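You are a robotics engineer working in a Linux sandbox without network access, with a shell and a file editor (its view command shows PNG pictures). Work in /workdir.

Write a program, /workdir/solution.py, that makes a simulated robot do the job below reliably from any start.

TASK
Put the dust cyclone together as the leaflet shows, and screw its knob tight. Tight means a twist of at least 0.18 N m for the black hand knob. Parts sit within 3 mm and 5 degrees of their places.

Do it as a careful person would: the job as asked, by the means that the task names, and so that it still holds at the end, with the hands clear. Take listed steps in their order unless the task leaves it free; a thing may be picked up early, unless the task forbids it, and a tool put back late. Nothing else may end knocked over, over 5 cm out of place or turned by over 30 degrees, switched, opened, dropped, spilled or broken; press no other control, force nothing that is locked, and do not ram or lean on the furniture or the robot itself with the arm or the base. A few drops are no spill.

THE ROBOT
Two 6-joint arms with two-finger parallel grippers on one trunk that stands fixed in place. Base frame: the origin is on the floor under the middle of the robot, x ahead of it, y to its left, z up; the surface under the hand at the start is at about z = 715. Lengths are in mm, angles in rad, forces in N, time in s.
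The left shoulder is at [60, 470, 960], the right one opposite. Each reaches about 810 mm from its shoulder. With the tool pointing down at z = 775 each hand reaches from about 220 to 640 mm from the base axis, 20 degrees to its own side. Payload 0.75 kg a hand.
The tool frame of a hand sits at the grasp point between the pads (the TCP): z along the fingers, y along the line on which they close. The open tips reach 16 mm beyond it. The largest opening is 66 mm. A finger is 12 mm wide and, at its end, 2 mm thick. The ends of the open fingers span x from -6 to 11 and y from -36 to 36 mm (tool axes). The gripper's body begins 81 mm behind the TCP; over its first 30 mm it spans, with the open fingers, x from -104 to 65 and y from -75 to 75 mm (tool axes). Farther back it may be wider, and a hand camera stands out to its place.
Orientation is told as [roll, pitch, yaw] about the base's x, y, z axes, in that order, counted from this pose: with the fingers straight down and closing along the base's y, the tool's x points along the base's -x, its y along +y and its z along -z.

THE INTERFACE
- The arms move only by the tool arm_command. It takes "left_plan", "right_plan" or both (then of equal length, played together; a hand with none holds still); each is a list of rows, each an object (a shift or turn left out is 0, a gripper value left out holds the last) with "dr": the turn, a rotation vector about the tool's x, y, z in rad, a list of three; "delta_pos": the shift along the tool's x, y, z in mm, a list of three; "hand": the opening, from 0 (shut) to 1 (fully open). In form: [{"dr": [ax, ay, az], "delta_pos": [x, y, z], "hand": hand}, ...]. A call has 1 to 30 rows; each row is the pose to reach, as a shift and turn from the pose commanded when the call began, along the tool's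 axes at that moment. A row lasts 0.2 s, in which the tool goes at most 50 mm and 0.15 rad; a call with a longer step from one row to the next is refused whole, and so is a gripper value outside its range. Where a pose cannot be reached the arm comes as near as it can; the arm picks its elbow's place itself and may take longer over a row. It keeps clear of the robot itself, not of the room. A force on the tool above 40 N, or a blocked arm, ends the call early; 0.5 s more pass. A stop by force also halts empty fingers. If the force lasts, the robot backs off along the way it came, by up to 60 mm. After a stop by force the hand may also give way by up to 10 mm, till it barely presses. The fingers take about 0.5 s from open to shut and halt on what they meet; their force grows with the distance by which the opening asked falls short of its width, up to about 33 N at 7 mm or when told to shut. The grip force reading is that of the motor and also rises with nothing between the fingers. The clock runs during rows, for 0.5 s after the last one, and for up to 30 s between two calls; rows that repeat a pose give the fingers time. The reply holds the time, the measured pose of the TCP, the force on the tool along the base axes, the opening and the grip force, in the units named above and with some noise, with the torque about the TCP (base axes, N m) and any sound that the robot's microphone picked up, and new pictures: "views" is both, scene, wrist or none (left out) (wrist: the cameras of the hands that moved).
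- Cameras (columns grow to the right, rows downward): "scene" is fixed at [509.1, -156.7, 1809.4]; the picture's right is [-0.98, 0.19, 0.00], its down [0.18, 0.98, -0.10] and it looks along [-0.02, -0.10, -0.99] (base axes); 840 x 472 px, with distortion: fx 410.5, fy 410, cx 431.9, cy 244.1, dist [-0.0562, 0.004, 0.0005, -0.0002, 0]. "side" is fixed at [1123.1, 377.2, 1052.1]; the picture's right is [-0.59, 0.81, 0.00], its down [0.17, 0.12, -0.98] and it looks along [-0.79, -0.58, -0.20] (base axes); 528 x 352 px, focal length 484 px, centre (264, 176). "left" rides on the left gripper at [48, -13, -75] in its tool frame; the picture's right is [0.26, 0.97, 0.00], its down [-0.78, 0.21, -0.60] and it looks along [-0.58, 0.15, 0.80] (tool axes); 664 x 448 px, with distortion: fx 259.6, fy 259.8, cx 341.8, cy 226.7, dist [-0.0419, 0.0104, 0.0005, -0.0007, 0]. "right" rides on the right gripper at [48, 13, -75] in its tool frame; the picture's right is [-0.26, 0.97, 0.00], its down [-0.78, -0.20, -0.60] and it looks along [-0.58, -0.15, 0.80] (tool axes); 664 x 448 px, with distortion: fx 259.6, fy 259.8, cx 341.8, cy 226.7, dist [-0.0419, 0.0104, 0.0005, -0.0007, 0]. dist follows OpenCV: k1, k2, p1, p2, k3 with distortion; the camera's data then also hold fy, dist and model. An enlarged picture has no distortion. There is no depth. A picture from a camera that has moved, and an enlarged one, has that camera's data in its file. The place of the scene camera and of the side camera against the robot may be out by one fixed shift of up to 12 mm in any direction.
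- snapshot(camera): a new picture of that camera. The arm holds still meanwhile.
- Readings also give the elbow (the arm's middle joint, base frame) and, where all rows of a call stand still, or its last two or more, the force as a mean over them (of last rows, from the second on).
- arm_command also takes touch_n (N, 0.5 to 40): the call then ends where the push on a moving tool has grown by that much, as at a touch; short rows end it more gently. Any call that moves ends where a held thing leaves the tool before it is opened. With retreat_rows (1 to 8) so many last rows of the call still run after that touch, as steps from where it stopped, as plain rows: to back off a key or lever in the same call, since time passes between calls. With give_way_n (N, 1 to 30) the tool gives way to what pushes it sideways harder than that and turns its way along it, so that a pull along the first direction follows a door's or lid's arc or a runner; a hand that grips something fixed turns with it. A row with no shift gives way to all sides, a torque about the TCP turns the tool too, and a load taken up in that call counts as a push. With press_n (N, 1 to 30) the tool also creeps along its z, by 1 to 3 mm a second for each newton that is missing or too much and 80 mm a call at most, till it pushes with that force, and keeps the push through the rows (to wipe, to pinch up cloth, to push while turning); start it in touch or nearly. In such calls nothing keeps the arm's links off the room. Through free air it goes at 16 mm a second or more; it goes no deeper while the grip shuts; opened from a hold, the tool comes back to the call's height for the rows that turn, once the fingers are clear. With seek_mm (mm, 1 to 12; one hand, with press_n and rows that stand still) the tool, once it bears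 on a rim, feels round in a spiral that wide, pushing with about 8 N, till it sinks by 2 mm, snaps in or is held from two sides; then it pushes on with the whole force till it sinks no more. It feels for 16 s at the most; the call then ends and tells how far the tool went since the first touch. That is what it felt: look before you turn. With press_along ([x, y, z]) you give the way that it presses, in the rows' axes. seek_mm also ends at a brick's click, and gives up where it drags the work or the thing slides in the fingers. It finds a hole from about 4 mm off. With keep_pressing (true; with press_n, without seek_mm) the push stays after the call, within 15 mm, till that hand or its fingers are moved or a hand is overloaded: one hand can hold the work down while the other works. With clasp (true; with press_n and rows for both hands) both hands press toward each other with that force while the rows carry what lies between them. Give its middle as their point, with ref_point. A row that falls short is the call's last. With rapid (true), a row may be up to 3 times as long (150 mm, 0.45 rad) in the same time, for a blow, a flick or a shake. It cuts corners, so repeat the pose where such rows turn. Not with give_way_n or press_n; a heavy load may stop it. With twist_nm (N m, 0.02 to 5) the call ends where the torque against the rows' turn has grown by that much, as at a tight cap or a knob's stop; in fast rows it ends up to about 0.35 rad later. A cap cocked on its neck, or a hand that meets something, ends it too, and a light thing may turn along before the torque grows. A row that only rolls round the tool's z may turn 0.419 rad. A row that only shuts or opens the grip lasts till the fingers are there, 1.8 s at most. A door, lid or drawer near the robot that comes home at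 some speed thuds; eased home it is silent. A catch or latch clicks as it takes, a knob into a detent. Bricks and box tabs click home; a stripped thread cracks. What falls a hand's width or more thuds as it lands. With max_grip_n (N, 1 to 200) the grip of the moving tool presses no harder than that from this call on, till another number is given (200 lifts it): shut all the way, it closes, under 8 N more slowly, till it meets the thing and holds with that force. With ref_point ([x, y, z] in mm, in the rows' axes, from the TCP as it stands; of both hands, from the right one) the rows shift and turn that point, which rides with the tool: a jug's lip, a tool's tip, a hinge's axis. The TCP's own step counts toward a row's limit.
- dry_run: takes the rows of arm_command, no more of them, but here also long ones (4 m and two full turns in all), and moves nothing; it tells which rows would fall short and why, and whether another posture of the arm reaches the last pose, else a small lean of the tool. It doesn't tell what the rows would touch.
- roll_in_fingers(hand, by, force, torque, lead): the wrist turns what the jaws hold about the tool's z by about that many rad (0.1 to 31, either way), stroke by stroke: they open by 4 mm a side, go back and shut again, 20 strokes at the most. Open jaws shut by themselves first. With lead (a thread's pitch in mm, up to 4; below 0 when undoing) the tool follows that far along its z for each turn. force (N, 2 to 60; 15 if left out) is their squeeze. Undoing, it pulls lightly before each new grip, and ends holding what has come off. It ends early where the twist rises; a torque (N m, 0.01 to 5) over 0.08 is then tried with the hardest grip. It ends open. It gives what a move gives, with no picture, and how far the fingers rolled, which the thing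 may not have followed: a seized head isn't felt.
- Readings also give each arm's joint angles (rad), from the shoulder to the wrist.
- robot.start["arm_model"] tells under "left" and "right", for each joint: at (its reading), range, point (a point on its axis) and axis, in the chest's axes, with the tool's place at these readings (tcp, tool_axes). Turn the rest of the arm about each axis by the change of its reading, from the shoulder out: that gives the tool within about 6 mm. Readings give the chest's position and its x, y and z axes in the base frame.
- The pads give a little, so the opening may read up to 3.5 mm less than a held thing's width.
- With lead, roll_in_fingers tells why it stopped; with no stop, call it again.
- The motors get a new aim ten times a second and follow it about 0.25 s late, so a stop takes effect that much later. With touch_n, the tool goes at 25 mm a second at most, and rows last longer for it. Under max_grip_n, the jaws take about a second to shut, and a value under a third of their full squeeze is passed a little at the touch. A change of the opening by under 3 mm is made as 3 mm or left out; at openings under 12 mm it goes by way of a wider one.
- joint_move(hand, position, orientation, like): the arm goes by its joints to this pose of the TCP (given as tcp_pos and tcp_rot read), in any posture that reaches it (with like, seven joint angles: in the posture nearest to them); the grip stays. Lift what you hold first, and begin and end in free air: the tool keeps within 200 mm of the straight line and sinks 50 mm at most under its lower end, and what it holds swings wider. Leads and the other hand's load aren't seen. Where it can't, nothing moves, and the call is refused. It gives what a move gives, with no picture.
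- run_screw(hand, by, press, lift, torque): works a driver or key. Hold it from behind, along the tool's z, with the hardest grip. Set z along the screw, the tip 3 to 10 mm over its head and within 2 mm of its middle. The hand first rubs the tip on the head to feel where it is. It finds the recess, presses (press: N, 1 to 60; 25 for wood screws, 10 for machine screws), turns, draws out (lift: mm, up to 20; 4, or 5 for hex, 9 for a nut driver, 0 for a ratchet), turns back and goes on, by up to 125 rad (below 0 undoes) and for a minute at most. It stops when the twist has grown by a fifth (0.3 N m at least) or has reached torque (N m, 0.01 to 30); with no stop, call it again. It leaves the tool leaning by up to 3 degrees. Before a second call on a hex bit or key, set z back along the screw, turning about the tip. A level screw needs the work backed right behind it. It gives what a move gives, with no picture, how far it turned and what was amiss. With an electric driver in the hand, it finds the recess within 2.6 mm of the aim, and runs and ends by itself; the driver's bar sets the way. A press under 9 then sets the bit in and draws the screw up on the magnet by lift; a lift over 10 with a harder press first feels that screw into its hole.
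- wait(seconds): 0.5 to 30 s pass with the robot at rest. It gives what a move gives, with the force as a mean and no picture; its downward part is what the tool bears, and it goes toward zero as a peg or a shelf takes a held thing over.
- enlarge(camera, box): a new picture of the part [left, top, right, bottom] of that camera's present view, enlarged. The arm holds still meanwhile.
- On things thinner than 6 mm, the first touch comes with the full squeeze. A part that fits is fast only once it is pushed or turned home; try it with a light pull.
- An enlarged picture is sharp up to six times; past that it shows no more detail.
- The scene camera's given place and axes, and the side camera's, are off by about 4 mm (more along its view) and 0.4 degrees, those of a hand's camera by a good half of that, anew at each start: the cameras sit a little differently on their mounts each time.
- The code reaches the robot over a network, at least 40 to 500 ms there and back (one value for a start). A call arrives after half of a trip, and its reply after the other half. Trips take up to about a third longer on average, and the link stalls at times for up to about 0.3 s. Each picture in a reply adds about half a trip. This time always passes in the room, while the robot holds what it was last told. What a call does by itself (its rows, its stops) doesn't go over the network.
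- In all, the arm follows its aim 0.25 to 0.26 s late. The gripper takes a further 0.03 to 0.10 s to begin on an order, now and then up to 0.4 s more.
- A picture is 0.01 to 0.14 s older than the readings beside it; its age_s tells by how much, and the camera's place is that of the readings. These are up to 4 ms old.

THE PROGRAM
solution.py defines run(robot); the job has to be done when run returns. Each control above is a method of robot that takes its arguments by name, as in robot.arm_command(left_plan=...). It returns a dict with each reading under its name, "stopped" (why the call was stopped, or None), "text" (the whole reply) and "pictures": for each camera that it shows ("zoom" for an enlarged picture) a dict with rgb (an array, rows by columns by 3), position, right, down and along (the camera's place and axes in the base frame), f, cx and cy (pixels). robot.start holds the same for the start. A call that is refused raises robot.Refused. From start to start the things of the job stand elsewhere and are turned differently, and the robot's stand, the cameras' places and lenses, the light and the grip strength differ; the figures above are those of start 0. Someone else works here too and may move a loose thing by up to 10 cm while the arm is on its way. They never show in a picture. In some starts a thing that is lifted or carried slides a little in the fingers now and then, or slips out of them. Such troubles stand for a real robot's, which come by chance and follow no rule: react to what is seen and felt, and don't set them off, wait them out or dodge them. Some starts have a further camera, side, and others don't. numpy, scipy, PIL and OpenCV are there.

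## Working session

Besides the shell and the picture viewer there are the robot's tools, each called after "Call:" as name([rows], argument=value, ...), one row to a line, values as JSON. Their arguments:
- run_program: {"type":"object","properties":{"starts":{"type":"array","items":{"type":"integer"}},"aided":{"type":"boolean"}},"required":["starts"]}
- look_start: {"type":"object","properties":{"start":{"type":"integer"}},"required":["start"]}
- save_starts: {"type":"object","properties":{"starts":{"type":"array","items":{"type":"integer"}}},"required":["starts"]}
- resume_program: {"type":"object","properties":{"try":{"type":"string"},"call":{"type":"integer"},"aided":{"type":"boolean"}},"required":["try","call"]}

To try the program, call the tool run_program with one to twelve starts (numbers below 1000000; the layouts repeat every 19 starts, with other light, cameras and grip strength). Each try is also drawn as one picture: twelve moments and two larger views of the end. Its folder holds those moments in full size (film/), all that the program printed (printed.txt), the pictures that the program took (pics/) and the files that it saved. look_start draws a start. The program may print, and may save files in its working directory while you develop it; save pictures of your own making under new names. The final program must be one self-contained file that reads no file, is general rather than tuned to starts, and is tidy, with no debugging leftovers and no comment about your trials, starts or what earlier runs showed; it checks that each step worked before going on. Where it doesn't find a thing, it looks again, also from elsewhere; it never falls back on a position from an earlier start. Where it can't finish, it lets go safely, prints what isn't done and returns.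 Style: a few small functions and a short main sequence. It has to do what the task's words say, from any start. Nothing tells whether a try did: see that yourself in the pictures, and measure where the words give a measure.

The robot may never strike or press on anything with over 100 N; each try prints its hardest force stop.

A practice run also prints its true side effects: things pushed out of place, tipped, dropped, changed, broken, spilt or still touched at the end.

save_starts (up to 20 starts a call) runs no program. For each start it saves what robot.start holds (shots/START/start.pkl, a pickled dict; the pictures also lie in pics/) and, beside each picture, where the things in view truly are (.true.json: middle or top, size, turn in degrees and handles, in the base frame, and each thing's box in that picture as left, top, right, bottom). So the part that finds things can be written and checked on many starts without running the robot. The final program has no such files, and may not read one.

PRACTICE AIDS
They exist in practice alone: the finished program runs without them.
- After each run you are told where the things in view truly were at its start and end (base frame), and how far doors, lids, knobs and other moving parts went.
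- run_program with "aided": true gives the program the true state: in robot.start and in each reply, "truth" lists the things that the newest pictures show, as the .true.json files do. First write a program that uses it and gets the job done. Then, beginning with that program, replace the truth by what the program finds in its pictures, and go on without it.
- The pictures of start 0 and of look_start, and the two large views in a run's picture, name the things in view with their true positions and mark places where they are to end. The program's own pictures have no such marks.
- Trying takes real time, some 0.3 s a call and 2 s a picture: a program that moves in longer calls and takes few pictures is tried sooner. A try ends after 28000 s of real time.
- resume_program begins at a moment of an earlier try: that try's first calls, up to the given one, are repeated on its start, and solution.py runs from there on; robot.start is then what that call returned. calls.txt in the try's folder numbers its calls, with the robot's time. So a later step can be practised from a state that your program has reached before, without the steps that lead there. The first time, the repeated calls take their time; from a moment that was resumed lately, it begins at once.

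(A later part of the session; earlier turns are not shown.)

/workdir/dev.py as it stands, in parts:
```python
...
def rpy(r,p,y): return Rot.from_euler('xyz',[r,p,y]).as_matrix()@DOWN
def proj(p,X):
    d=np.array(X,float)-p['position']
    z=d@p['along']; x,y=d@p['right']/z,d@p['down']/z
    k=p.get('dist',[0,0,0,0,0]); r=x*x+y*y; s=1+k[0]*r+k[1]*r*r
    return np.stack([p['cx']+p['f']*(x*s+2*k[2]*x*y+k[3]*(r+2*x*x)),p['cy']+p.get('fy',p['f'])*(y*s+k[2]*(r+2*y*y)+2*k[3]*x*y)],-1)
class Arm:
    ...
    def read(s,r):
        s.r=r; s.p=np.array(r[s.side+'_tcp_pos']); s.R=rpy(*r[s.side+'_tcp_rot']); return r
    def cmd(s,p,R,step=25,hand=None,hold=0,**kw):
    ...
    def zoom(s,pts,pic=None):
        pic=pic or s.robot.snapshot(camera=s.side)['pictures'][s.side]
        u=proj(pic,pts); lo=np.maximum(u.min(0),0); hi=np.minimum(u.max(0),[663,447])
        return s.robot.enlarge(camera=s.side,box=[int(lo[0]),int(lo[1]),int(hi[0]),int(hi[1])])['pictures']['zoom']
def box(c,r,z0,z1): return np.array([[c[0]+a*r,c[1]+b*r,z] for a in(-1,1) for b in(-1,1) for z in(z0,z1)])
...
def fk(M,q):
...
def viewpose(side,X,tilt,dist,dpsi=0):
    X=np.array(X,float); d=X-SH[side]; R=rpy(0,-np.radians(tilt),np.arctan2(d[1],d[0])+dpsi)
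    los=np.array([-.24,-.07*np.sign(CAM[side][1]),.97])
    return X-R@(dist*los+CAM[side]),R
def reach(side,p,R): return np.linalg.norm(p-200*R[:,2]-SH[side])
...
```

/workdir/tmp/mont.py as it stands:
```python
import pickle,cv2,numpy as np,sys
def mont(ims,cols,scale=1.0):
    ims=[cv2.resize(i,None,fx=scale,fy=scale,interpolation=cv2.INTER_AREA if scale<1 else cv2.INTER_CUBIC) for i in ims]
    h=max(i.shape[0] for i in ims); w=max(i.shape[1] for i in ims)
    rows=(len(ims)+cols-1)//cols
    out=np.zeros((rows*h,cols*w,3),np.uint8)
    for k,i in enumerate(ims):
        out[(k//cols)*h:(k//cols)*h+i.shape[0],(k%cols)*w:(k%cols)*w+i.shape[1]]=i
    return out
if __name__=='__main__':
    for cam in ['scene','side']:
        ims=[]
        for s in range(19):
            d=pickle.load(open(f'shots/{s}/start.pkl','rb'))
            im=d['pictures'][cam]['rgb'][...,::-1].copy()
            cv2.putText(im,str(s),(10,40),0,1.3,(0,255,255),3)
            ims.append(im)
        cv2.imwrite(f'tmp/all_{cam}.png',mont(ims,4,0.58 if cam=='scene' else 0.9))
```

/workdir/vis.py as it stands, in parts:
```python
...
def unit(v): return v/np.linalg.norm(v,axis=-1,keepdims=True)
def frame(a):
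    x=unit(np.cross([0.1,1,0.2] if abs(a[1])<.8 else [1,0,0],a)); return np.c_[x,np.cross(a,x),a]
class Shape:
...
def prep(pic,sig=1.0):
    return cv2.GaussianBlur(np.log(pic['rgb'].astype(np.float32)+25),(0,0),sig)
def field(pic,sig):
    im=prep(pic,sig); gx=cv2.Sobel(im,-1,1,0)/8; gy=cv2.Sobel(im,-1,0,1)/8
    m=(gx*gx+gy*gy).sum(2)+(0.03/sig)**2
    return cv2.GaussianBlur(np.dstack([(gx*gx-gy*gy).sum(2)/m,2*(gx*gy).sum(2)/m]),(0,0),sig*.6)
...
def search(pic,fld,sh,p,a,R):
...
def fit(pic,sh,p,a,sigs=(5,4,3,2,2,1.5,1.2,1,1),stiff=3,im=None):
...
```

View /workdir/tmp/a.png

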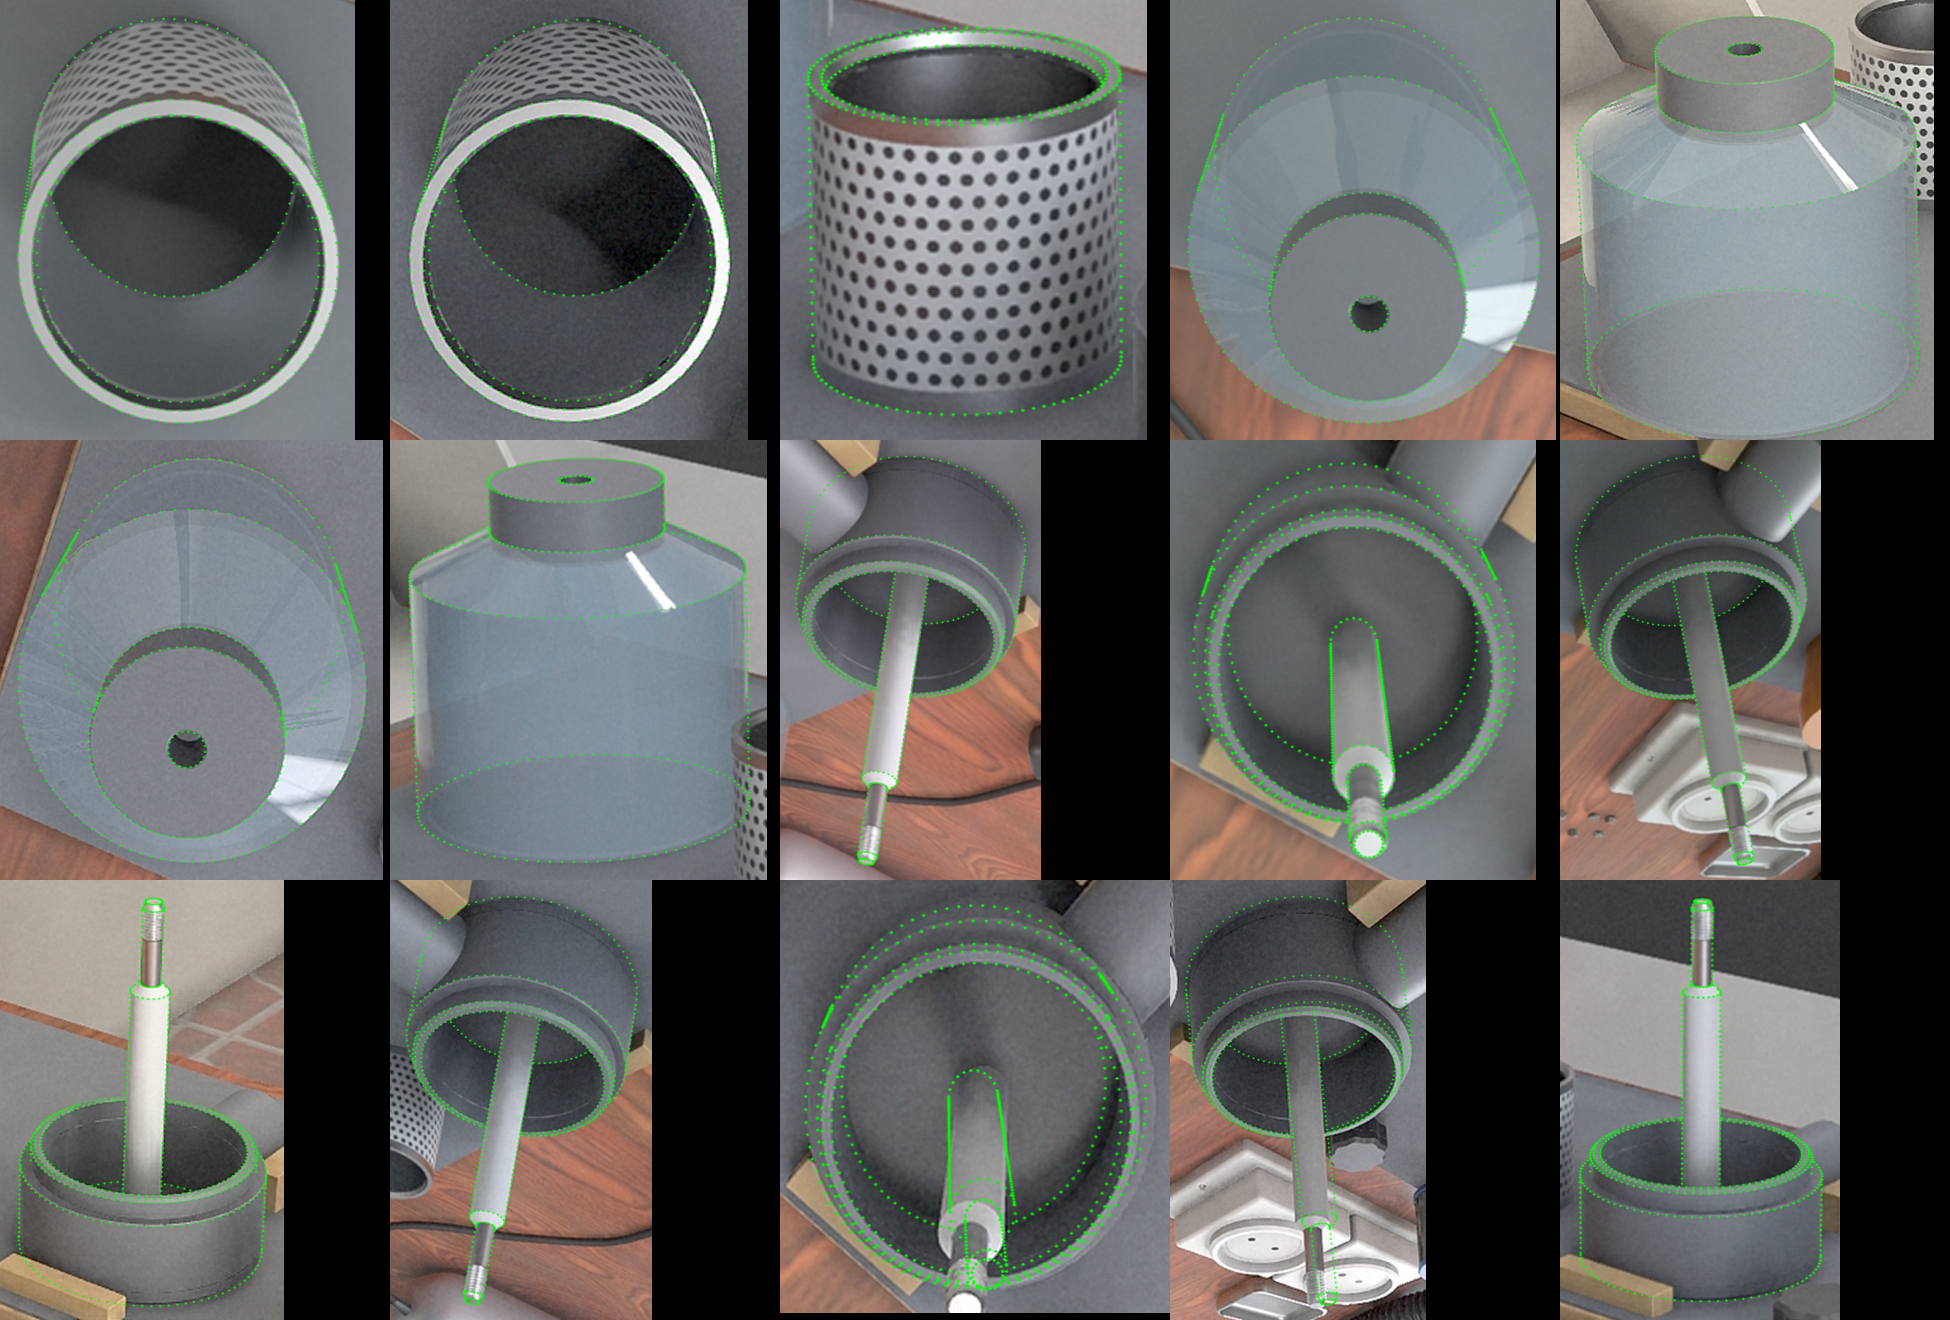

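```bash
cd /workdir; cat > shapes.py <<'E'
from vis import *
SHAPES={
'cone':Shape([(7.35,0),(17.1,0),(17.1,3),(27,32),(27,44),(7.35,44)],soft=(2,3)),
'filter':Shape([(7.4,0),(23.5,0),(23.5,2.8),(22.8,2.8),(22.8,49.2),(23.5,49.2),(23.5,51.3),(22.8,52),(8.4,52),(7.4,50)],soft=(3,4)),
'sleeve':Shape([(24,0),(27,0),(27,52),(24.65,52),(24,49.7)]),
'dome':Shape([(42.6,0),(46,0),(46,68),(24,80),(24,94),(4.55,94),(4.55,80),(23,79),(42.6,66)],soft=(0,6,7,8),solid=[(4.5,80),(24,80),(24,94),(4.5,94)]),
'knob':Shape([(4.5,0),(11,0),(11,7),(16.2,7),(16.2,19.5),(15,21),(0,21),(0,12),(4,12)],soft=(7,8)),
'foot':Shape([(0,0),(46,0),(46,32.8),(42.1,32.8),(42.1,40),(40.9,41.3),(38.3,41.3),(38.3,5),(7.1,5),(7.1,104.8),(3.9,108),(3.9,137.4),(3,140),(0,140)],soft=(3,11)),
}
NAMES={'cone':'orange cone','filter':'pleated filter','sleeve':'mesh sleeve','dome':'clear dome','knob':'black hand knob','foot':'cyclone foot'}
def locate(pic,sh,p,a,R=100,depths=(-.04,0,.04),tilts=2.5,sig=1.5):
    fld=field(pic,sig); d=p-pic['position']; F=frame(a); c=[]; hm=sh.prof[:,1].max()/2
    for f in depths:
        for tx in (-1,0,1):
            for ty in (-1,0,1):
                b=unit(a+np.radians(tilts)*(tx*F[:,0]+ty*F[:,1])); v,q=search(pic,fld,sh,p+d*f+(a-b)*hm,b,R); c.append((v,q,b))
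    c.sort(key=lambda x:-x[0]); im=prep(pic,.8)
    return max((fit(pic,sh,q,b,im=im,sigs=(4,3,2,2,1.5,1,1)) for v,q,b in c[:4]),key=lambda r:r[2])
E
cat > tmp/a.py <<'E'
import sys; sys.path[:0]=['tmp','.']
from mont import *; from dev import *; from shapes import *
log=pickle.load(open('runs/003_start0/log.pkl','rb'))
p0=np.array([423.5,30,727]); 
for e in log:
    p,a,q=locate(e['z'],SHAPES['foot'],p0,np.array([0,0,1.]),R=60)
    print(e['tag'].ljust(14),np.array(e['r']['left_tcp_pos']),'base',p-p0,'tip',p+140*a-p0-[0,0,140],np.degrees(a[:2]),round(q,2),np.array(e['r']['left_wrist_force']))
E
time python3 tmp/a.py
```

```text
a              [403.4  32.7 949.8] base [10.9  -3.75 -0.5 ] tip [ 2.28 -6.3  -0.79] [-3.53 -1.04] 0.53 [-7.5 11.2 -2.8]
wait           [403.6  31.9 949.4] base [10.97 -3.88 -0.55] tip [ 2.25 -6.36 -0.84] [-3.57 -1.02] 0.54 [-7.8 10.4 -3. ]
[10, 0, 0]     [409.2  27.2 949.5] base [11.15 -3.7  -0.63] tip [ 2.58 -6.38 -0.92] [-3.51 -1.1 ] 0.54 [ 1.9 -4.1  1.1]
[0, 0, 0]      [405.1  31.  937.5] base [10.36 -3.96 -0.68] tip [ 1.7  -6.53 -0.97] [-3.55 -1.05] 0.55 [ 11.2 -12.3   1.1]
[-10, 0, 0]    [393.8  30.2 938.5] base [10.21 -4.46 -0.08] tip [ 1.44 -6.93 -0.38] [-3.59 -1.01] 0.57 [ 11.2 -13.7   0.4]
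[0, 0, 0]      [396.4  28.2 951. ] base [11.17 -4.2  -0.14] tip [ 2.38 -6.66 -0.44] [-3.59 -1.01] 0.54 [-9.4 11.4 -3.3]
[0, 10, 0]     [398.6  37.5 938.9] base [10.1  -4.21 -0.36] tip [ 1.43 -6.71 -0.65] [-3.55 -1.03] 0.55 [ 10.1 -13.2   0.8]
[0, 0, 0]      [402.9  32.4 951.2] base [11.02 -3.75 -0.48] tip [ 2.35 -6.31 -0.77] [-3.55 -1.05] 0.54 [-9.2 11.6 -3.4]
[0, -10, 0]    [402.9  22.2 951.3] base [11.12 -3.92 -0.57] tip [ 2.44 -6.53 -0.86] [-3.55 -1.07] 0.54 [-9.  12.1 -2.8]
[0, 0, 0]      [398.9  26.8 938.9] base [10.35 -4.32 -0.4 ] tip [ 1.71 -6.77 -0.69] [-3.53 -1.  ] 0.56 [ 10.8 -12.9   1.6]
[0, 0, 30]     [398.3  27.7 980.7] base [12.86 -4.13 -0.03] tip [ 4.32 -6.56 -0.31] [-3.5 -1. ] 0.53 [-8.9 11.1 -3.6]
[0, 0, 0]      [398.4  28.  938.6] base [10.43 -4.37 -0.3 ] tip [ 1.72 -6.81 -0.6 ] [-3.56 -1.  ] 0.55 [ 10.3 -14.6   1.6]
[0, 0, -30]    [398.7  28.1 909.8] base [ 8.88 -4.83 -0.3 ] tip [ 0.   -7.31 -0.6 ] [-3.63 -1.01] 0.55 [  9.9 -13.   -0.5]
[0, 0, 0]      [398.3  28.8 939.1] base [10.64 -4.48  0.06] tip [ 1.95 -6.87 -0.23] [-3.56 -0.98] 0.55 [-3.2  2.7 -2.5]
[0.1, 0, 0]    [402.7  24.2 950.3] base [10.67 -4.91 -0.4 ] tip [ 2.3  -7.36 -0.68] [-3.43 -1.  ] 0.54 [-0.8  1.8  0.5]
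[0, 0, 0]      [399.9  29.3 939.6] base [10.41 -4.07 -0.25] tip [ 1.76 -6.54 -0.54] [-3.54 -1.01] 0.54 [  9.2 -12.1   1.7]
[-0.1, 0, 0]   [400.6  38.6 938.9] base [10.37 -2.97 -0.72] tip [ 1.33 -5.6  -1.04] [-3.7  -1.08] 0.53 [  9.3 -10.7   1. ]
[0, 0, 0]      [401.4  33.3 950.5] base [11.43 -3.68 -0.65] tip [ 2.56 -6.31 -0.96] [-3.63 -1.08] 0.53 [-8.4 10.  -2.4]
[0, 0.1, 0]    [408.5  31.5 952.1] base [11.06 -3.78 -1.79] tip [ 2.65 -6.42 -2.07] [-3.44 -1.08] 0.54 [-8.3 10.  -2.5]
[0, 0, 0]      [403.2  31.8 939.5] base [10.24 -3.74 -0.4 ] tip [ 1.51 -6.36 -0.69] [-3.57 -1.07] 0.52 [ 10.  -11.7   0.5]
[0, -0.1, 0]   [393.5  31.6 937.1] base [10.45 -4.51  0.87] tip [ 1.47 -6.97  0.56] [-3.67 -1.01] 0.52 [  8.1 -11.3   1.1]
[0, 0, 0]      [399.5  32.4 949.6] base [11.14 -3.82 -0.17] tip [ 2.32 -6.38 -0.48] [-3.61 -1.05] 0.54 [-9.  10.7 -2.8]
[0, 0, -0.5]   [400.4  40.5 938.6] base [ 9.59 -3.06 -0.34] tip [ 0.86 -5.46 -0.63] [-3.57 -0.98] 0.54 [  8.4 -12.7   0.9]
[0, 0, -1]     [408.8  48.7 937.9] base [ 9.19 -1.73 -1.06] tip [ 0.53 -4.11 -1.35] [-3.54 -0.97] 0.51 [ 7.9 -9.1  0.6]
[0, 0, -1.5]   [419.   54.  947.2] base [ 9.8  -0.03 -1.64] tip [ 1.1  -2.53 -1.93] [-3.56 -1.02] 0.51 [-4.2  4.2 -0.5]
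[0, 0, 0]      [403.2  34.6 950.2] base [11.1  -3.47 -0.51] tip [ 2.33 -6.06 -0.81] [-3.59 -1.06] 0.54 [-7.8 10.7 -2.8]
[0, 0, 0.5]    [405.2  23.5 950.5] base [11.93 -4.29 -0.24] tip [ 3.29 -7.03 -0.53] [-3.53 -1.12] 0.54 [-8.  12.2 -3. ]
real	0m12.099s
user	0m12.098s
sys	0m0.179s
```

```bash
cd /workdir; cat > solution.py <<'E'
import sys,os,time; sys.path.insert(0,'/workdir')
from dev import *
IDX=[0,1,3,4,5,6]
def run(robot):
    L,R=Arm(robot,'left'),Arm(robot,'right')
    M=robot.start['arm_model']['left']
    R.cmd([330,-330,1060],rpy(0,0,0.3))
    L.cmd([400,60,900],rpy(0,-.4,-.9))
    q=np.array(L.r['left_joint angles']); print(q)
    def step(dq,hold=0):
        nonlocal q
        p0,R0,J=fk(M,q); q=q.copy(); q[IDX]+=dq; p1,R1,_=fk(M,q); a,A=L.p,L.R
        L.read(robot.arm_command(left_plan=[dict(delta_pos=list(R0.T@(p1-p0)),dr=list(Rot.from_matrix(R0.T@R1).as_rotvec()))]*(1+hold)))
        return np.array(L.r['left_joint angles'])[IDX]
    for j in range(6):
        e=np.eye(6)[j]
        step(-.05*e); q0=step(.05*e); out=[q0*0]
        for s in [.003]*10+[-.003]*22:
            out.append(step(s*e)-q0)
        out=np.array(out)*1000
        print(j,np.round(np.diff(out[:,j])).astype(int),'others',np.abs(np.delete(out,j,1)).max(0))
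        for s in (-.01,-.02,-.005,-.04,.06,.01,.02,.005,.04):
            a=np.array(L.r['left_joint angles'])[IDX]; b=step(s*e); print('  %d:%d'%(s*1000,round((b-a)[j]*1000)),end='')
        print(); step(-.024*e)
E
```

```text
(no output)
```

Call:
run_program(starts=[0,7], aided=true)

```text
start 0: the program ran to its end; ended at 224 s after 266 calls; force stops 0; side effects: none; picture: runs/005_start0/film.png
truly, at the start (base frame, mm): orange cone middle [433.0, -69.0, 749.0], turned 72.0 degrees; pleated filter middle [345.0, 125.0, 753.0], turned -142.0 degrees; mesh sleeve middle [317.0, -124.0, 753.0], turned 132.0 degrees; clear dome middle [415.0, -175.0, 774.0], turned -90.0 degrees; black hand knob middle [485.0, 173.0, 737.0], turned 76.0 degrees; cyclone foot middle [404.0, 30.0, 797.0], turned -90.0 degrees; grey job board middle [385.0, 30.0, 729.0], turned -90.0 degrees; cyclone leaflet middle [372.0, -509.0, 848.0], turned -90.0 degrees; hand vacuum cord middle [576.0, -275.0, 721.0]
truly, at the end (base frame, mm): orange cone middle [433.0, -69.0, 749.0], turned 72.0 degrees; pleated filter middle [345.0, 125.0, 753.0], turned -142.0 degrees; mesh sleeve middle [317.0, -124.0, 753.0], turned 132.0 degrees; clear dome middle [415.0, -175.0, 774.0], turned -90.0 degrees; black hand knob middle [485.0, 173.0, 737.0], turned 76.0 degrees; cyclone foot middle [404.0, 30.0, 797.0], turned -90.0 degrees; grey job board middle [385.0, 30.0, 729.0], turned -90.0 degrees; black hand vacuum plug middle [595.0, 0.0, 734.0], turned -25.0 degrees; cyclone leaflet middle [372.0, -509.0, 848.0], turned -90.0 degrees; steel parts dish middle [700.0, 275.0, 723.0], turned 94.0 degrees; hand vacuum cord middle [576.0, -275.0, 721.0]
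[ 0.88  0.43  0.    1.54  0.01  0.76 -0.02]
0 [ 2  0  3  5  6  3  2  3  0  4  2  0  0  0 -4 -5 -2 -2 -5 -2 -3 -2 -7  0 -2 -1 -4 -5 -4 -5  0 -2] others [2. 7. 9. 7. 7.]
  -10:-12  -20:-19  -5:-7  -40:-40  60:56  10:3  20:25  5:1  40:46
1 [ 5  2  5  0  6  0  7  3  2  3  0  0  0  0  0  0  0 -1  0 -4 -2 -7  0 -3 -2 -2 -5 -2 -1 -2 -7  0] others [2. 2. 9. 8. 5.]
  -10:-12  -20:-21  -5:-2  -40:-42  60:28  10:14  20:23  5:3  40:42
2 [ 9  3  2  7  2 -2  5  9  2  0  0  0  0 -2 -5  0  0 -6 -1 -2 -2 -3 -4 -2  0 -3 -2 -3  0 -7 -4 -9] others [ 2.  9.  5. 10.  2.]
  -10:-1  -20:-21  -5:-12  -40:-39  60:46  10:12  20:17  5:11  40:35
3 [  6   1   2   4   1   4   2   0   8   0   0   2   0   0 -12   0  -5  -4  -3   0  -4  -3  -2  -4  -3  -5  -4   0  -3  -2  -3  -4] others [0. 2. 3. 4. 2.]
  -10:-2  -20:-24  -5:-5  -40:-44  60:56  10:10  20:21  5:0  40:39
4 [  2   2  12   0   0   4   0   3   0  11   0  -9   0   2  -9  -2  -2  -8   0   0   0  -7   0   0  -5   0 -11  -2   0   0 -12  -2] others [0. 0. 0. 9. 9.]
  -10:-1  -20:-25  -5:2  -40:-45  60:55  10:2  20:32  5:1  40:40
5 [ 4  0  8  6  1  7  2  0  0  0  0  0  0  0  0 -3  0 -6  0 -7  0  0 -3 -4 -1 -4 -3 -7  0 -2 -4 -5] others [0. 0. 3. 3. 7.]
  -10:-5  -20:-28  -5:-5  -40:-39  60:54  10:0  20:25  5:7  40:40

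start 7: the program ran to its end; ended at 225 s after 266 calls; force stops 0; side effects: none; picture: runs/005_start7/film.png
truly, at the start (base frame, mm): orange cone middle [307.0, 172.0, 749.0], turned -109.0 degrees; pleated filter middle [319.0, 258.0, 753.0], turned 178.0 degrees; mesh sleeve middle [261.0, -158.0, 753.0], turned -162.0 degrees; clear dome middle [407.0, -99.0, 774.0], turned 172.0 degrees; black hand knob middle [411.0, 172.0, 737.0], turned 158.0 degrees; cyclone foot middle [354.0, 30.0, 797.0], turned -90.0 degrees; grey job board middle [335.0, 30.0, 729.0], turned -90.0 degrees; black hand vacuum plug middle [545.0, 0.0, 734.0], turned -25.0 degrees; hand vacuum cord middle [526.0, -275.0, 721.0]; grit crumb middle [626.0, 111.0, 718.0], turned -130.0 degrees; grit crumb middle [651.0, 82.0, 717.0], turned 18.0 degrees; grit crumb by the sockets middle [582.0, 285.0, 718.0], turned -58.0 degrees; grit crumb by the sockets middle [589.0, 223.0, 718.0], turned 22.0 degrees; silver hand vacuum middle [634.0, -293.0, 797.0], turned 85.0 degrees
truly, at the end (base frame, mm): orange cone middle [307.0, 172.0, 749.0], turned -109.0 degrees; pleated filter middle [319.0, 258.0, 753.0], turned 178.0 degrees; mesh sleeve middle [261.0, -158.0, 753.0], turned -162.0 degrees; clear dome middle [407.0, -99.0, 774.0], turned 172.0 degrees; black hand knob middle [411.0, 172.0, 737.0], turned 158.0 degrees; cyclone foot middle [354.0, 30.0, 797.0], turned -90.0 degrees; grey job board middle [335.0, 30.0, 729.0], turned -90.0 degrees; black hand vacuum plug middle [545.0, 0.0, 734.0], turned -25.0 degrees; grit crumb middle [626.0, 111.0, 718.0], turned -130.0 degrees; cyclone leaflet middle [338.0, -483.0, 848.0], turned -87.0 degrees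; grit crumb by the sockets middle [589.0, 223.0, 718.0], turned 22.0 degrees; grit crumb middle [651.0, 82.0, 717.0], turned 18.0 degrees; grit crumb by the sockets middle [582.0, 285.0, 718.0], turned -58.0 degrees; steel parts dish middle [650.0, 275.0, 723.0], turned 94.0 degrees; hand vacuum cord middle [526.0, -275.0, 721.0]; hand vacuum switch middle [711.0, -300.0, 864.0], turned to -11.0 degrees (shut -11.0, open 11.0)
truly, parts that move: hand vacuum switch turns from -11 (shut) to 11 (open) degrees: -11 at the start, -11 to -11 on the way, -11 at the end
[ 0.87  0.43  0.    1.57  0.01  0.76 -0.02]
0 [ 0  0  6  3  4  1  6  0  3  4  0  0  0 -2 -5 -4 -2 -5  0 -3 -4 -3  0 -4 -3 -6 -3 -4 -1 -4 -3 -2] others [ 4.  7. 10.  9.  7.]
  -10:-9  -20:-24  -5:-4  -40:-43  60:61  10:5  20:21  5:2  40:45
1 [ 3  5  2  2  5  0  2  0  3  9  0  0  0  0  0  0  0  0 -2 -7 -1 -2 -2 -3 -2 -2 -7 -2  0 -7 -1 -2] others [ 2.  2.  5. 10.  5.]
  -10:-9  -20:-24  -5:-2  -40:-44  60:37  10:10  20:21  5:2  40:40
2 [  4   3   0   7   4   1   6   0   7   0   0   0   0  -4  -2  -1  -6  -5   0  -2   0  -7  -1 -11   0  -5   0  -2  -9   0  -3  -2] others [ 0.  7.  9. 15.  4.]
  -10:-5  -20:-24  -5:-11  -40:-31  60:40  10:12  20:21  5:7  40:37
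3 [ 12   0   0   0   2   1  18   0   2   0   0   0   0  -9   2  -6  -1   0   0 -13   0 -10   7   0 -12   0   0  -9   0   0  -7   0] others [0. 2. 4. 3. 5.]
  -10:-7  -20:-23  -5:-8  -40:-37  60:49  10:12  20:19  5:2  40:38
4 [  2   9   0   3   0   9   0   2   2  10   2  -5  -9  -2   0  -7   0  -2   0  -5   0  -7   0  -7   0  -7  -1  -6   0  -1   0 -14] others [ 0.  0.  0. 10.  4.]
  -10:3  -20:-23  -5:-15  -40:-30  60:52  10:9  20:14  5:9  40:40
5 [  2   3   2   0   5   0   6   3   4   5   0   0   0  -4   2  -3   0   0   0 -18   4  -9   0   0  -5   0   0  -2  -7  -5  -6   0] others [0. 0. 0. 7. 7.]
  -10:-7  -20:-22  -5:0  -40:-46  60:53  10:5  20:21  5:12  40:37
```

```bash
cd /workdir; cat > solution.py <<'E'
import sys,os,time; sys.path.insert(0,'/workdir')
from dev import *
def run(robot):
    A={s:Arm(robot,s) for s in('left','right')}
    T={t['name']:t for t in robot.start['truth']}
    log=[]; rng=np.random.default_rng(1)
    home={'left':([300,330,1080],rpy(0,0,-0.5)),'right':([300,-330,1080],rpy(0,0,0.5))}
    for s in A: A[s].cmd(*home[s])
    X=np.array(T['cyclone foot']['centre'])+[19.5,0,0]
    for s in A:
      a=A[s]; n=0
      while n<14:
        tilt=rng.uniform(-5,50); dist=rng.uniform(200,330); dpsi=rng.uniform(-.9,.9)
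        p,R=viewpose(s,X,tilt,dist,dpsi); p=p+R@[0,rng.uniform(-60,60),0]
        if not 250<reach(s,p,R)<585 or p[2]<915 or p[0]<290: continue
        n+=1; a.cmd(p,R,hold=2)
        z=a.zoom(box(X,60,715,885))
        log.append(dict(tag=(s,tilt,dist,dpsi),r={k:v for k,v in a.r.items() if k not in('pictures','truth')},z=z,T=T,M=robot.start['arm_model'][s]))
      a.cmd(*home[s])
    pickle.dump(log,open('log.pkl','wb'))
E
cat > tmp/a.py <<'E'
import sys,glob; sys.path[:0]=['tmp','.']
from mont import *; from dev import *; from shapes import *
out=[]
for f in sorted(glob.glob('runs/006_*/log.pkl')):
    for e in pickle.load(open(f,'rb')):
        p0=np.array(e['T']['cyclone foot']['centre'])+[19.5,0,-70]
        e['fp'],e['fa'],e['q']=locate(e['z'],SHAPES['foot'],p0,np.array([0,0,1.]),R=80); e['p0']=p0; e['run']=f; out.append(e)
pickle.dump(out,open('tmp/foot.pkl','wb'))
E
cat > tmp/b.py <<'E'
import sys,glob; sys.path[:0]=['tmp','.']
from mont import *; from dev import *; from shapes import *
D=pickle.load(open('tmp/foot.pkl','rb'))
for run in sorted({e['run'] for e in D}):
  for s in('left','right'):
    V=[e for e in D if e['run']==run and e['tag'][0]==s and e['q']>.36]; A=[];b=[]
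    for e in V:
        p,R,J=fk(e['M'],e['r'][s+'_joint angles']); c=e['fp']+70*e['fa']
        Jc=J[:3]+np.cross(J[3:].T,c-p).T; Ja=np.cross(J[3:].T,e['fa']).T[:2]
        A.append(np.r_[np.c_[Jc,R],np.c_[Ja*300,np.zeros((2,3))]]); b.append(np.r_[e['p0']+[0,0,70]-c,-e['fa'][:2]*300])
    A=np.concatenate(A); b=np.concatenate(b)
    for n in(6,9):
        x=np.linalg.solve(A[:,:n].T@A[:,:n]+np.diag([400]*6+[.2]*3)[:n,:n],A[:,:n].T@b); r=(b-A[:,:n]@x).reshape(-1,5)
        print(run[5:-8],s,len(V),np.degrees(x[:6]),x[6:],'raw',np.sqrt((b.reshape(-1,5)**2).mean(0))*[1,1,1,.19,.19],'res',np.sqrt((r**2).mean(0))*[1,1,1,.19,.19])
print(np.array([e['q'] for e in D]))
E
```

```text
(no output)
```

Call:
run_program(starts=[5,17,15], aided=true)

```text
start 5: the program ran to its end; ended at 81 s after 88 calls; force stops 0; side effects: none; picture: runs/006_start5/film.png
truly, at the start (base frame, mm): orange cone middle [339.0, 130.0, 749.0], turned -110.0 degrees; pleated filter middle [236.0, 283.0, 753.0], turned 49.0 degrees; mesh sleeve middle [245.0, -80.0, 753.0], turned -90.0 degrees; clear dome middle [315.0, -175.0, 774.0], turned -90.0 degrees; black hand knob middle [312.0, 296.0, 737.0], turned -3.0 degrees; cyclone foot middle [304.0, 30.0, 797.0], turned -90.0 degrees; grey job board middle [285.0, 30.0, 729.0], turned -90.0 degrees; black hand vacuum plug middle [495.0, 0.0, 734.0], turned -25.0 degrees; hand vacuum cord middle [476.0, -275.0, 721.0]; silver hand vacuum middle [584.0, -293.0, 797.0], turned 85.0 degrees; hand vacuum switch middle [661.0, -300.0, 864.0], turned to -11.0 degrees (shut -11.0, open 11.0); dust cup release button middle [662.0, -274.0, 826.0], slid to -0.0 (shut 0.0, open 3.0); steel parts dish middle [600.0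, 275.0, 723.0], turned 94.0 degrees
truly, at the end (base frame, mm): orange cone middle [339.0, 130.0, 749.0], turned -110.0 degrees; pleated filter middle [236.0, 283.0, 753.0], turned 49.0 degrees; mesh sleeve middle [245.0, -80.0, 753.0], turned -90.0 degrees; clear dome middle [315.0, -175.0, 774.0], turned -90.0 degrees; black hand knob middle [312.0, 296.0, 737.0], turned -3.0 degrees; cyclone leaflet middle [277.0, -516.0, 848.0], turned -92.0 degrees; hand vacuum cord middle [476.0, -275.0, 721.0]; silver hand vacuum middle [584.0, -293.0, 797.0], turned 85.0 degrees; yellow desk fan middle [648.0, -502.0, 862.0], turned 89.0 degrees; cyclone foot middle [304.0, 30.0, 797.0], turned -90.0 degrees
truly, parts that move: hand vacuum switch turns from -11 (shut) to 11 (open) degrees: -11 at the start, -11 to -11 on the way, -11 at the end; dust cup release button slides from 0 (shut) to 3 (open) mm: -0 at the start, -0 to -0 on the way, -0 at the end

start 17: the program ran to its end; ended at 111 s after 88 calls; force stops 0; side effects: none; picture: runs/006_start17/film.png
truly, at the start (base frame, mm): orange cone middle [410.0, 70.0, 749.0], turned 94.0 degrees; pleated filter middle [335.0, 213.0, 753.0], turned 10.0 degrees; mesh sleeve middle [395.0, -120.0, 753.0], turned 4.0 degrees; clear dome middle [365.0, -225.0, 774.0], turned -90.0 degrees; black hand knob middle [384.0, 135.0, 737.0], turned -119.0 degrees; cyclone foot middle [354.0, -20.0, 797.0], turned -90.0 degrees; grey job board middle [335.0, -20.0, 729.0], turned -90.0 degrees; black hand vacuum plug middle [545.0, -50.0, 734.0], turned -25.0 degrees; hand vacuum cord middle [526.0, -325.0, 721.0]; grit crumb middle [626.0, 61.0, 718.0], turned -130.0 degrees; steel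 parts dish middle [650.0, 225.0, 723.0], turned 94.0 degrees
truly, at the end (base frame, mm): orange cone middle [410.0, 70.0, 749.0], turned 94.0 degrees; pleated filter middle [335.0, 213.0, 753.0], turned 10.0 degrees; mesh sleeve middle [395.0, -120.0, 753.0], turned 4.0 degrees; clear dome middle [365.0, -225.0, 774.0], turned -90.0 degrees; black hand knob middle [384.0, 135.0, 737.0], turned -119.0 degrees; cyclone leaflet middle [342.0, -550.0, 848.0], turned -96.0 degrees; hand vacuum cord middle [526.0, -325.0, 721.0]
truly, parts that move: dust cup release button slides from 0 (shut) to 3 (open) mm: -0 at the start, -0 to -0 on the way, -0 at the end; hand vacuum switch turns from -11 (shut) to 11 (open) degrees: -11 at the start, -11 to -11 on the way, -11 at the end

start 15: the program ran to its end; ended at 73 s after 88 calls; force stops 0; side effects: none; picture: runs/006_start15/film.png
truly, at the start (base frame, mm): orange cone middle [281.0, 68.0, 749.0], turned -155.0 degrees; pleated filter middle [301.0, 182.0, 753.0], turned 158.0 degrees; mesh sleeve middle [363.0, -178.0, 753.0], turned -98.0 degrees; clear dome middle [289.0, -288.0, 774.0], turned -174.0 degrees; black hand knob middle [366.0, 69.0, 737.0], turned -143.0 degrees; cyclone foot middle [304.0, -70.0, 797.0], turned -90.0 degrees; grey job board middle [285.0, -70.0, 729.0], turned -90.0 degrees; black hand vacuum plug middle [495.0, -100.0, 734.0], turned -25.0 degrees; hand vacuum cord middle [476.0, -375.0, 721.0]; grit crumb by the sockets middle [537.0, 162.0, 718.0], turned -30.0 degrees; grit crumb by the sockets middle [532.0, 185.0, 718.0], turned -58.0 degrees; silver hand vacuum middle [584.0, -393.0, 797.0], turned 85.0 degrees; hand vacuum switch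 middle [661.0, -400.0, 864.0], turned to -11.0 degrees (shut -11.0, open 11.0); dust cup release button middle [662.0, -374.0, 826.0], slid to -0.0 (shut 0.0, open 3.0); steel parts dish middle [600.0, 175.0, 723.0], turned 94.0 degrees; grit crumb middle [576.0, 11.0, 718.0], turned -130.0 degrees
truly, at the end (base frame, mm): orange cone middle [281.0, 68.0, 749.0], turned -155.0 degrees; pleated filter middle [301.0, 182.0, 753.0], turned 158.0 degrees; mesh sleeve middle [363.0, -178.0, 753.0], turned -98.0 degrees; clear dome middle [289.0, -288.0, 774.0], turned -174.0 degrees; black hand knob middle [366.0, 69.0, 737.0], turned -143.0 degrees; cyclone leaflet middle [282.0, -584.0, 848.0], turned -91.0 degrees; hand vacuum cord middle [476.0, -375.0, 721.0]; hand vacuum switch middle [661.0, -400.0, 864.0], turned to -11.0 degrees (shut -11.0, open 11.0); cyclone foot middle [304.0, -70.0, 797.0], turned -90.0 degrees; silver hand vacuum middle [584.0, -393.0, 797.0], turned 85.0 degrees; dust cup release button middle [662.0, -374.0, 826.0], slid to -0.0 (shut 0.0, open 3.0); grey job board middle [285.0, -70.0, 729.0], turned -90.0 degrees
truly, parts that move: hand vacuum switch turns from -11 (shut) to 11 (open) degrees: -11 at the start, -11 to -11 on the way, -11 at the end; dust cup release button slides from 0 (shut) to 3 (open) mm: -0 at the start, -0 to -0 on the way, -0 at the end
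```

```bash
cd /workdir; python3 tmp/a.py; python3 tmp/b.py
```

```text
006_start15 left 8 [-0.67 -1.62  2.71 -0.53 -0.36  0.7 ] [] raw [ 4.19 15.48  5.1   0.87  0.87] res [2.4  2.59 1.68 0.6  0.99]
006_start15 left 8 [-0.88 -1.44  1.35 -0.65  0.56  1.19] [ 6.19 -4.01  4.48] raw [ 4.19 15.48  5.1   0.87  0.87] res [2.16 0.75 1.48 0.6  0.89]
006_start15 right 9 [ 2.22 -0.36  0.16 -4.93 -0.32 -2.04] [] raw [7.83 5.83 2.31 4.1  2.84] res [0.5  1.25 0.48 0.07 0.09]
006_start15 right 9 [ 1.93  0.19 -0.53 -4.94 -0.13 -2.05] [ 2.96  2.29 -0.98] raw [7.83 5.83 2.31 4.1  2.84] res [0.31 0.44 0.45 0.07 0.08]
006_start17 left 14 [-0.87  0.37 -0.25  1.78  0.72 -2.8 ] [] raw [4.12 2.7  4.43 1.3  0.6 ] res [0.27 0.29 0.39 0.14 0.12]
006_start17 left 14 [-0.92  0.27 -0.18  1.79  0.73 -2.81] [-0.1  -0.46  0.69] raw [4.12 2.7  4.43 1.3  0.6 ] res [0.15 0.18 0.37 0.14 0.12]
006_start17 right 12 [-1.17 -0.89  0.97  2.29  0.44 -2.28] [] raw [7.58 4.18 5.11 1.65 0.71] res [2.54 1.15 0.93 0.15 0.37]
006_start17 right 12 [-0.86  0.36 -0.2   2.13  0.66 -2.32] [ 2.57 -1.83 -6.14] raw [7.58 4.18 5.11 1.65 0.71] res [0.25 0.34 0.18 0.16 0.16]
006_start5 left 14 [-1.01 -0.77  1.06  1.35 -0.23  2.62] [] raw [3.56 3.47 2.81 1.72 0.65] res [2.06 0.55 0.45 0.1  0.14]
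006_start5 left 14 [-0.57  0.03  0.28  1.31 -0.16  2.62] [ 3.56  2.21 -3.35] raw [3.56 3.47 2.81 1.72 0.65] res [0.68 0.42 0.52 0.1  0.1 ]
006_start5 right 13 [-0.76 -1.52  1.76  1.91 -1.   -0.81] [] raw [5.83 3.81 7.36 0.85 1.36] res [1.72 1.34 0.95 0.07 0.2 ]
006_start5 right 13 [-0.65 -0.41  0.76  1.91 -0.89 -1.01] [ 1.97  0.69 -5.43] raw [5.83 3.81 7.36 0.85 1.36] res [0.36 0.24 0.71 0.07 0.09]
[0.38 0.32 0.39 0.48 0.45 0.36 0.32 0.37 0.35 0.4  0.46 0.33 0.34 0.34 0.53 0.54 0.57 0.56 0.32 0.29 0.25 0.54 0.55 0.56 0.53 0.54 0.35 0.32 0.52 0.47 0.48 0.48 0.44 0.47 0.48 0.47 0.5  0.48 0.47
 0.49 0.46 0.47 0.51 0.54 0.58 0.52 0.49 0.53 0.54 0.36 0.52 0.54 0.53 0.34 0.52 0.55 0.5  0.48 0.49 0.46 0.48 0.47 0.5  0.54 0.47 0.5  0.47 0.5  0.51 0.46 0.52 0.52 0.53 0.53 0.5  0.52 0.49 0.54
 0.53 0.55 0.33 0.56 0.49 0.49]
```

```bash
cd /workdir; cat > solution.py <<'E'
import sys,os,time; sys.path.insert(0,'/workdir')
from dev import *
def run(robot):
    L,R=Arm(robot,'left'),Arm(robot,'right')
    log=[]
    def keep(tag,p): log.append(dict(tag=tag,z=p,r={k:v for k,v in L.r.items() if k not in('pictures','truth')}))
    R.cmd([330,-300,1000],rpy(0,0,0.3))
    L.cmd([400,130,930],rpy(0,0,0),hold=2)
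    for h in (1,.8,.5,.25,0,1):
        L.cmd(L.cp,L.cR,hand=h,hold=5); keep(('own',h),robot.snapshot(camera='left')['pictures']['left']); print(h,L.r['left_width'],L.r['left_finger_force'])
    R.cmd([400,-130,930],rpy(0,-1.0,np.pi/2),hold=2)
    for y in (0,-np.pi/2,-np.pi):
        L.cmd([400,130,930],rpy(0,0,y),hold=2)
        pic=robot.snapshot(camera='right')['pictures']['right']
        keep(('other',y),R.zoom(box(L.p,110,900,1130),pic)); keep(('tip',y),R.zoom(box(L.p,45,900,1000),pic))
        u=proj(robot.start['pictures']['side'],L.p+[0,0,70]); keep(('side',y),robot.enlarge(camera='side',box=[int(u[0]-90),max(0,int(u[1]-70)),int(u[0]+90),int(u[1]+70)])['pictures']['zoom'])
    pickle.dump(log,open('log.pkl','wb'))
E
cat > tmp/a.py <<'E'
import sys,glob; sys.path[:0]=['tmp','.']
from mont import *; from dev import *; from shapes import *
log=pickle.load(open(glob.glob('runs/007_*/log.pkl')[0],'rb')); ims=[]
for e in log:
    if e['tag'] in(('own',.8),('own',.25),('own',1)) or e['tag'][0]!='own':
        pic=e['z']; im=np.uint8(255*(pic['rgb'][...,::-1]/255)**.6); p=np.array(e['r']['left_tcp_pos']); R=rpy(*e['r']['left_tcp_rot'])
        ims.append(im)
cv2.imwrite('tmp/a.png',mont(ims[:2]+ims[3:],4,.72))
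E
```

```text
(no output)
```

Call:
run_program(starts=[10], aided=true)

```text
start 10: the program crashed; ended at 22 s after 20 calls; force stops 0; side effects: none; picture: runs/007_start10/film.png
truly, at the start (base frame, mm): orange cone middle [482.0, 106.0, 749.0], turned 20.0 degrees; pleated filter middle [356.0, 99.0, 753.0], turned -122.0 degrees; mesh sleeve middle [330.0, -275.0, 753.0], turned 129.0 degrees; clear dome middle [450.0, -278.0, 774.0], turned -178.0 degrees; black hand knob middle [480.0, -27.0, 737.0], turned -16.0 degrees; cyclone foot middle [404.0, -120.0, 797.0], turned -90.0 degrees; grey job board middle [385.0, -120.0, 729.0], turned -90.0 degrees; black hand vacuum plug middle [595.0, -150.0, 734.0], turned -25.0 degrees; hand vacuum cord middle [576.0, -425.0, 721.0]; silver hand vacuum middle [684.0, -443.0, 797.0], turned 85.0 degrees; hand vacuum switch middle [761.0, -450.0, 864.0], turned to -11.0 degrees (shut -11.0, open 11.0); cyclone leaflet middle [407.0, -628.0, 848.0], turned -91.0 degrees; dust cup release button middle [762.0, -424.0, 826.0], slid to -0.0 (shut 0.0, open 3.0)
truly, at the end (base frame, mm): orange cone middle [482.0, 106.0, 749.0], turned 20.0 degrees; pleated filter middle [356.0, 99.0, 753.0], turned -122.0 degrees; mesh sleeve middle [330.0, -275.0, 753.0], turned 129.0 degrees; clear dome middle [450.0, -278.0, 774.0], turned -178.0 degrees; black hand knob middle [480.0, -27.0, 737.0], turned -16.0 degrees; cyclone foot middle [404.0, -120.0, 797.0], turned -90.0 degrees; grey job board middle [385.0, -120.0, 729.0], turned -90.0 degrees; black hand vacuum plug middle [595.0, -150.0, 734.0], turned -25.0 degrees; grit crumb middle [676.0, -39.0, 718.0], turned -130.0 degrees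; grit crumb middle [677.0, -25.0, 718.0], turned 71.0 degrees; steel parts dish middle [700.0, 125.0, 723.0], turned 94.0 degrees; grit crumb middle [702.0, -23.0, 717.0], turned 108.0 degrees; hand vacuum cord middle [576.0, -425.0, 721.0]
truly, parts that move: hand vacuum switch turns from -11 (shut) to 11 (open) degrees: -11 at the start, -11 to -11 on the way, -11 at the end; dust cup release button slides from 0 (shut) to 3 (open) mm: -0 at the start, -0 to -0 on the way, -0 at the end
1 65.9 0.0
0.8 52.9 0.1
0.5 33.1 0.1
0.25 15.8 0.0
0 0.0 25.6
1 65.9 0.0
Traceback (most recent call last):
  File "solution.py", line 16, in run
    u=proj(robot.start['pictures']['side'],L.p+[0,0,70]); keep(('side',y),robot.enlarge(camera='side',box=[int(u[0]-90),max(0,int(u[1]-70)),int(u[0]+90),int(u[1]+70)])['pictures']['zoom'])
                                                                          ~~~~~~~~~~~~~^^^^^^^^^^^^^^^^^^^^^^^^^^^^^^^^^^^^^^^^^^^^^^^^^^^^^^^^^^^^^^^^^^^^^^^^^^^^^^^^
Refused: 555 is not a number from 0 to 528
```

```bash
cd /workdir; python3 tmp/a.py
```

```text
Traceback (most recent call last):
  File "/workdir/tmp/a.py", line 3, in <module>
    log=pickle.load(open(glob.glob('runs/007_*/log.pkl')[0],'rb')); ims=[]
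                         ~~~~~~~~~~~~~~~~~~~~~~~~~~~~~~~^^^
IndexError: list index out of range
```

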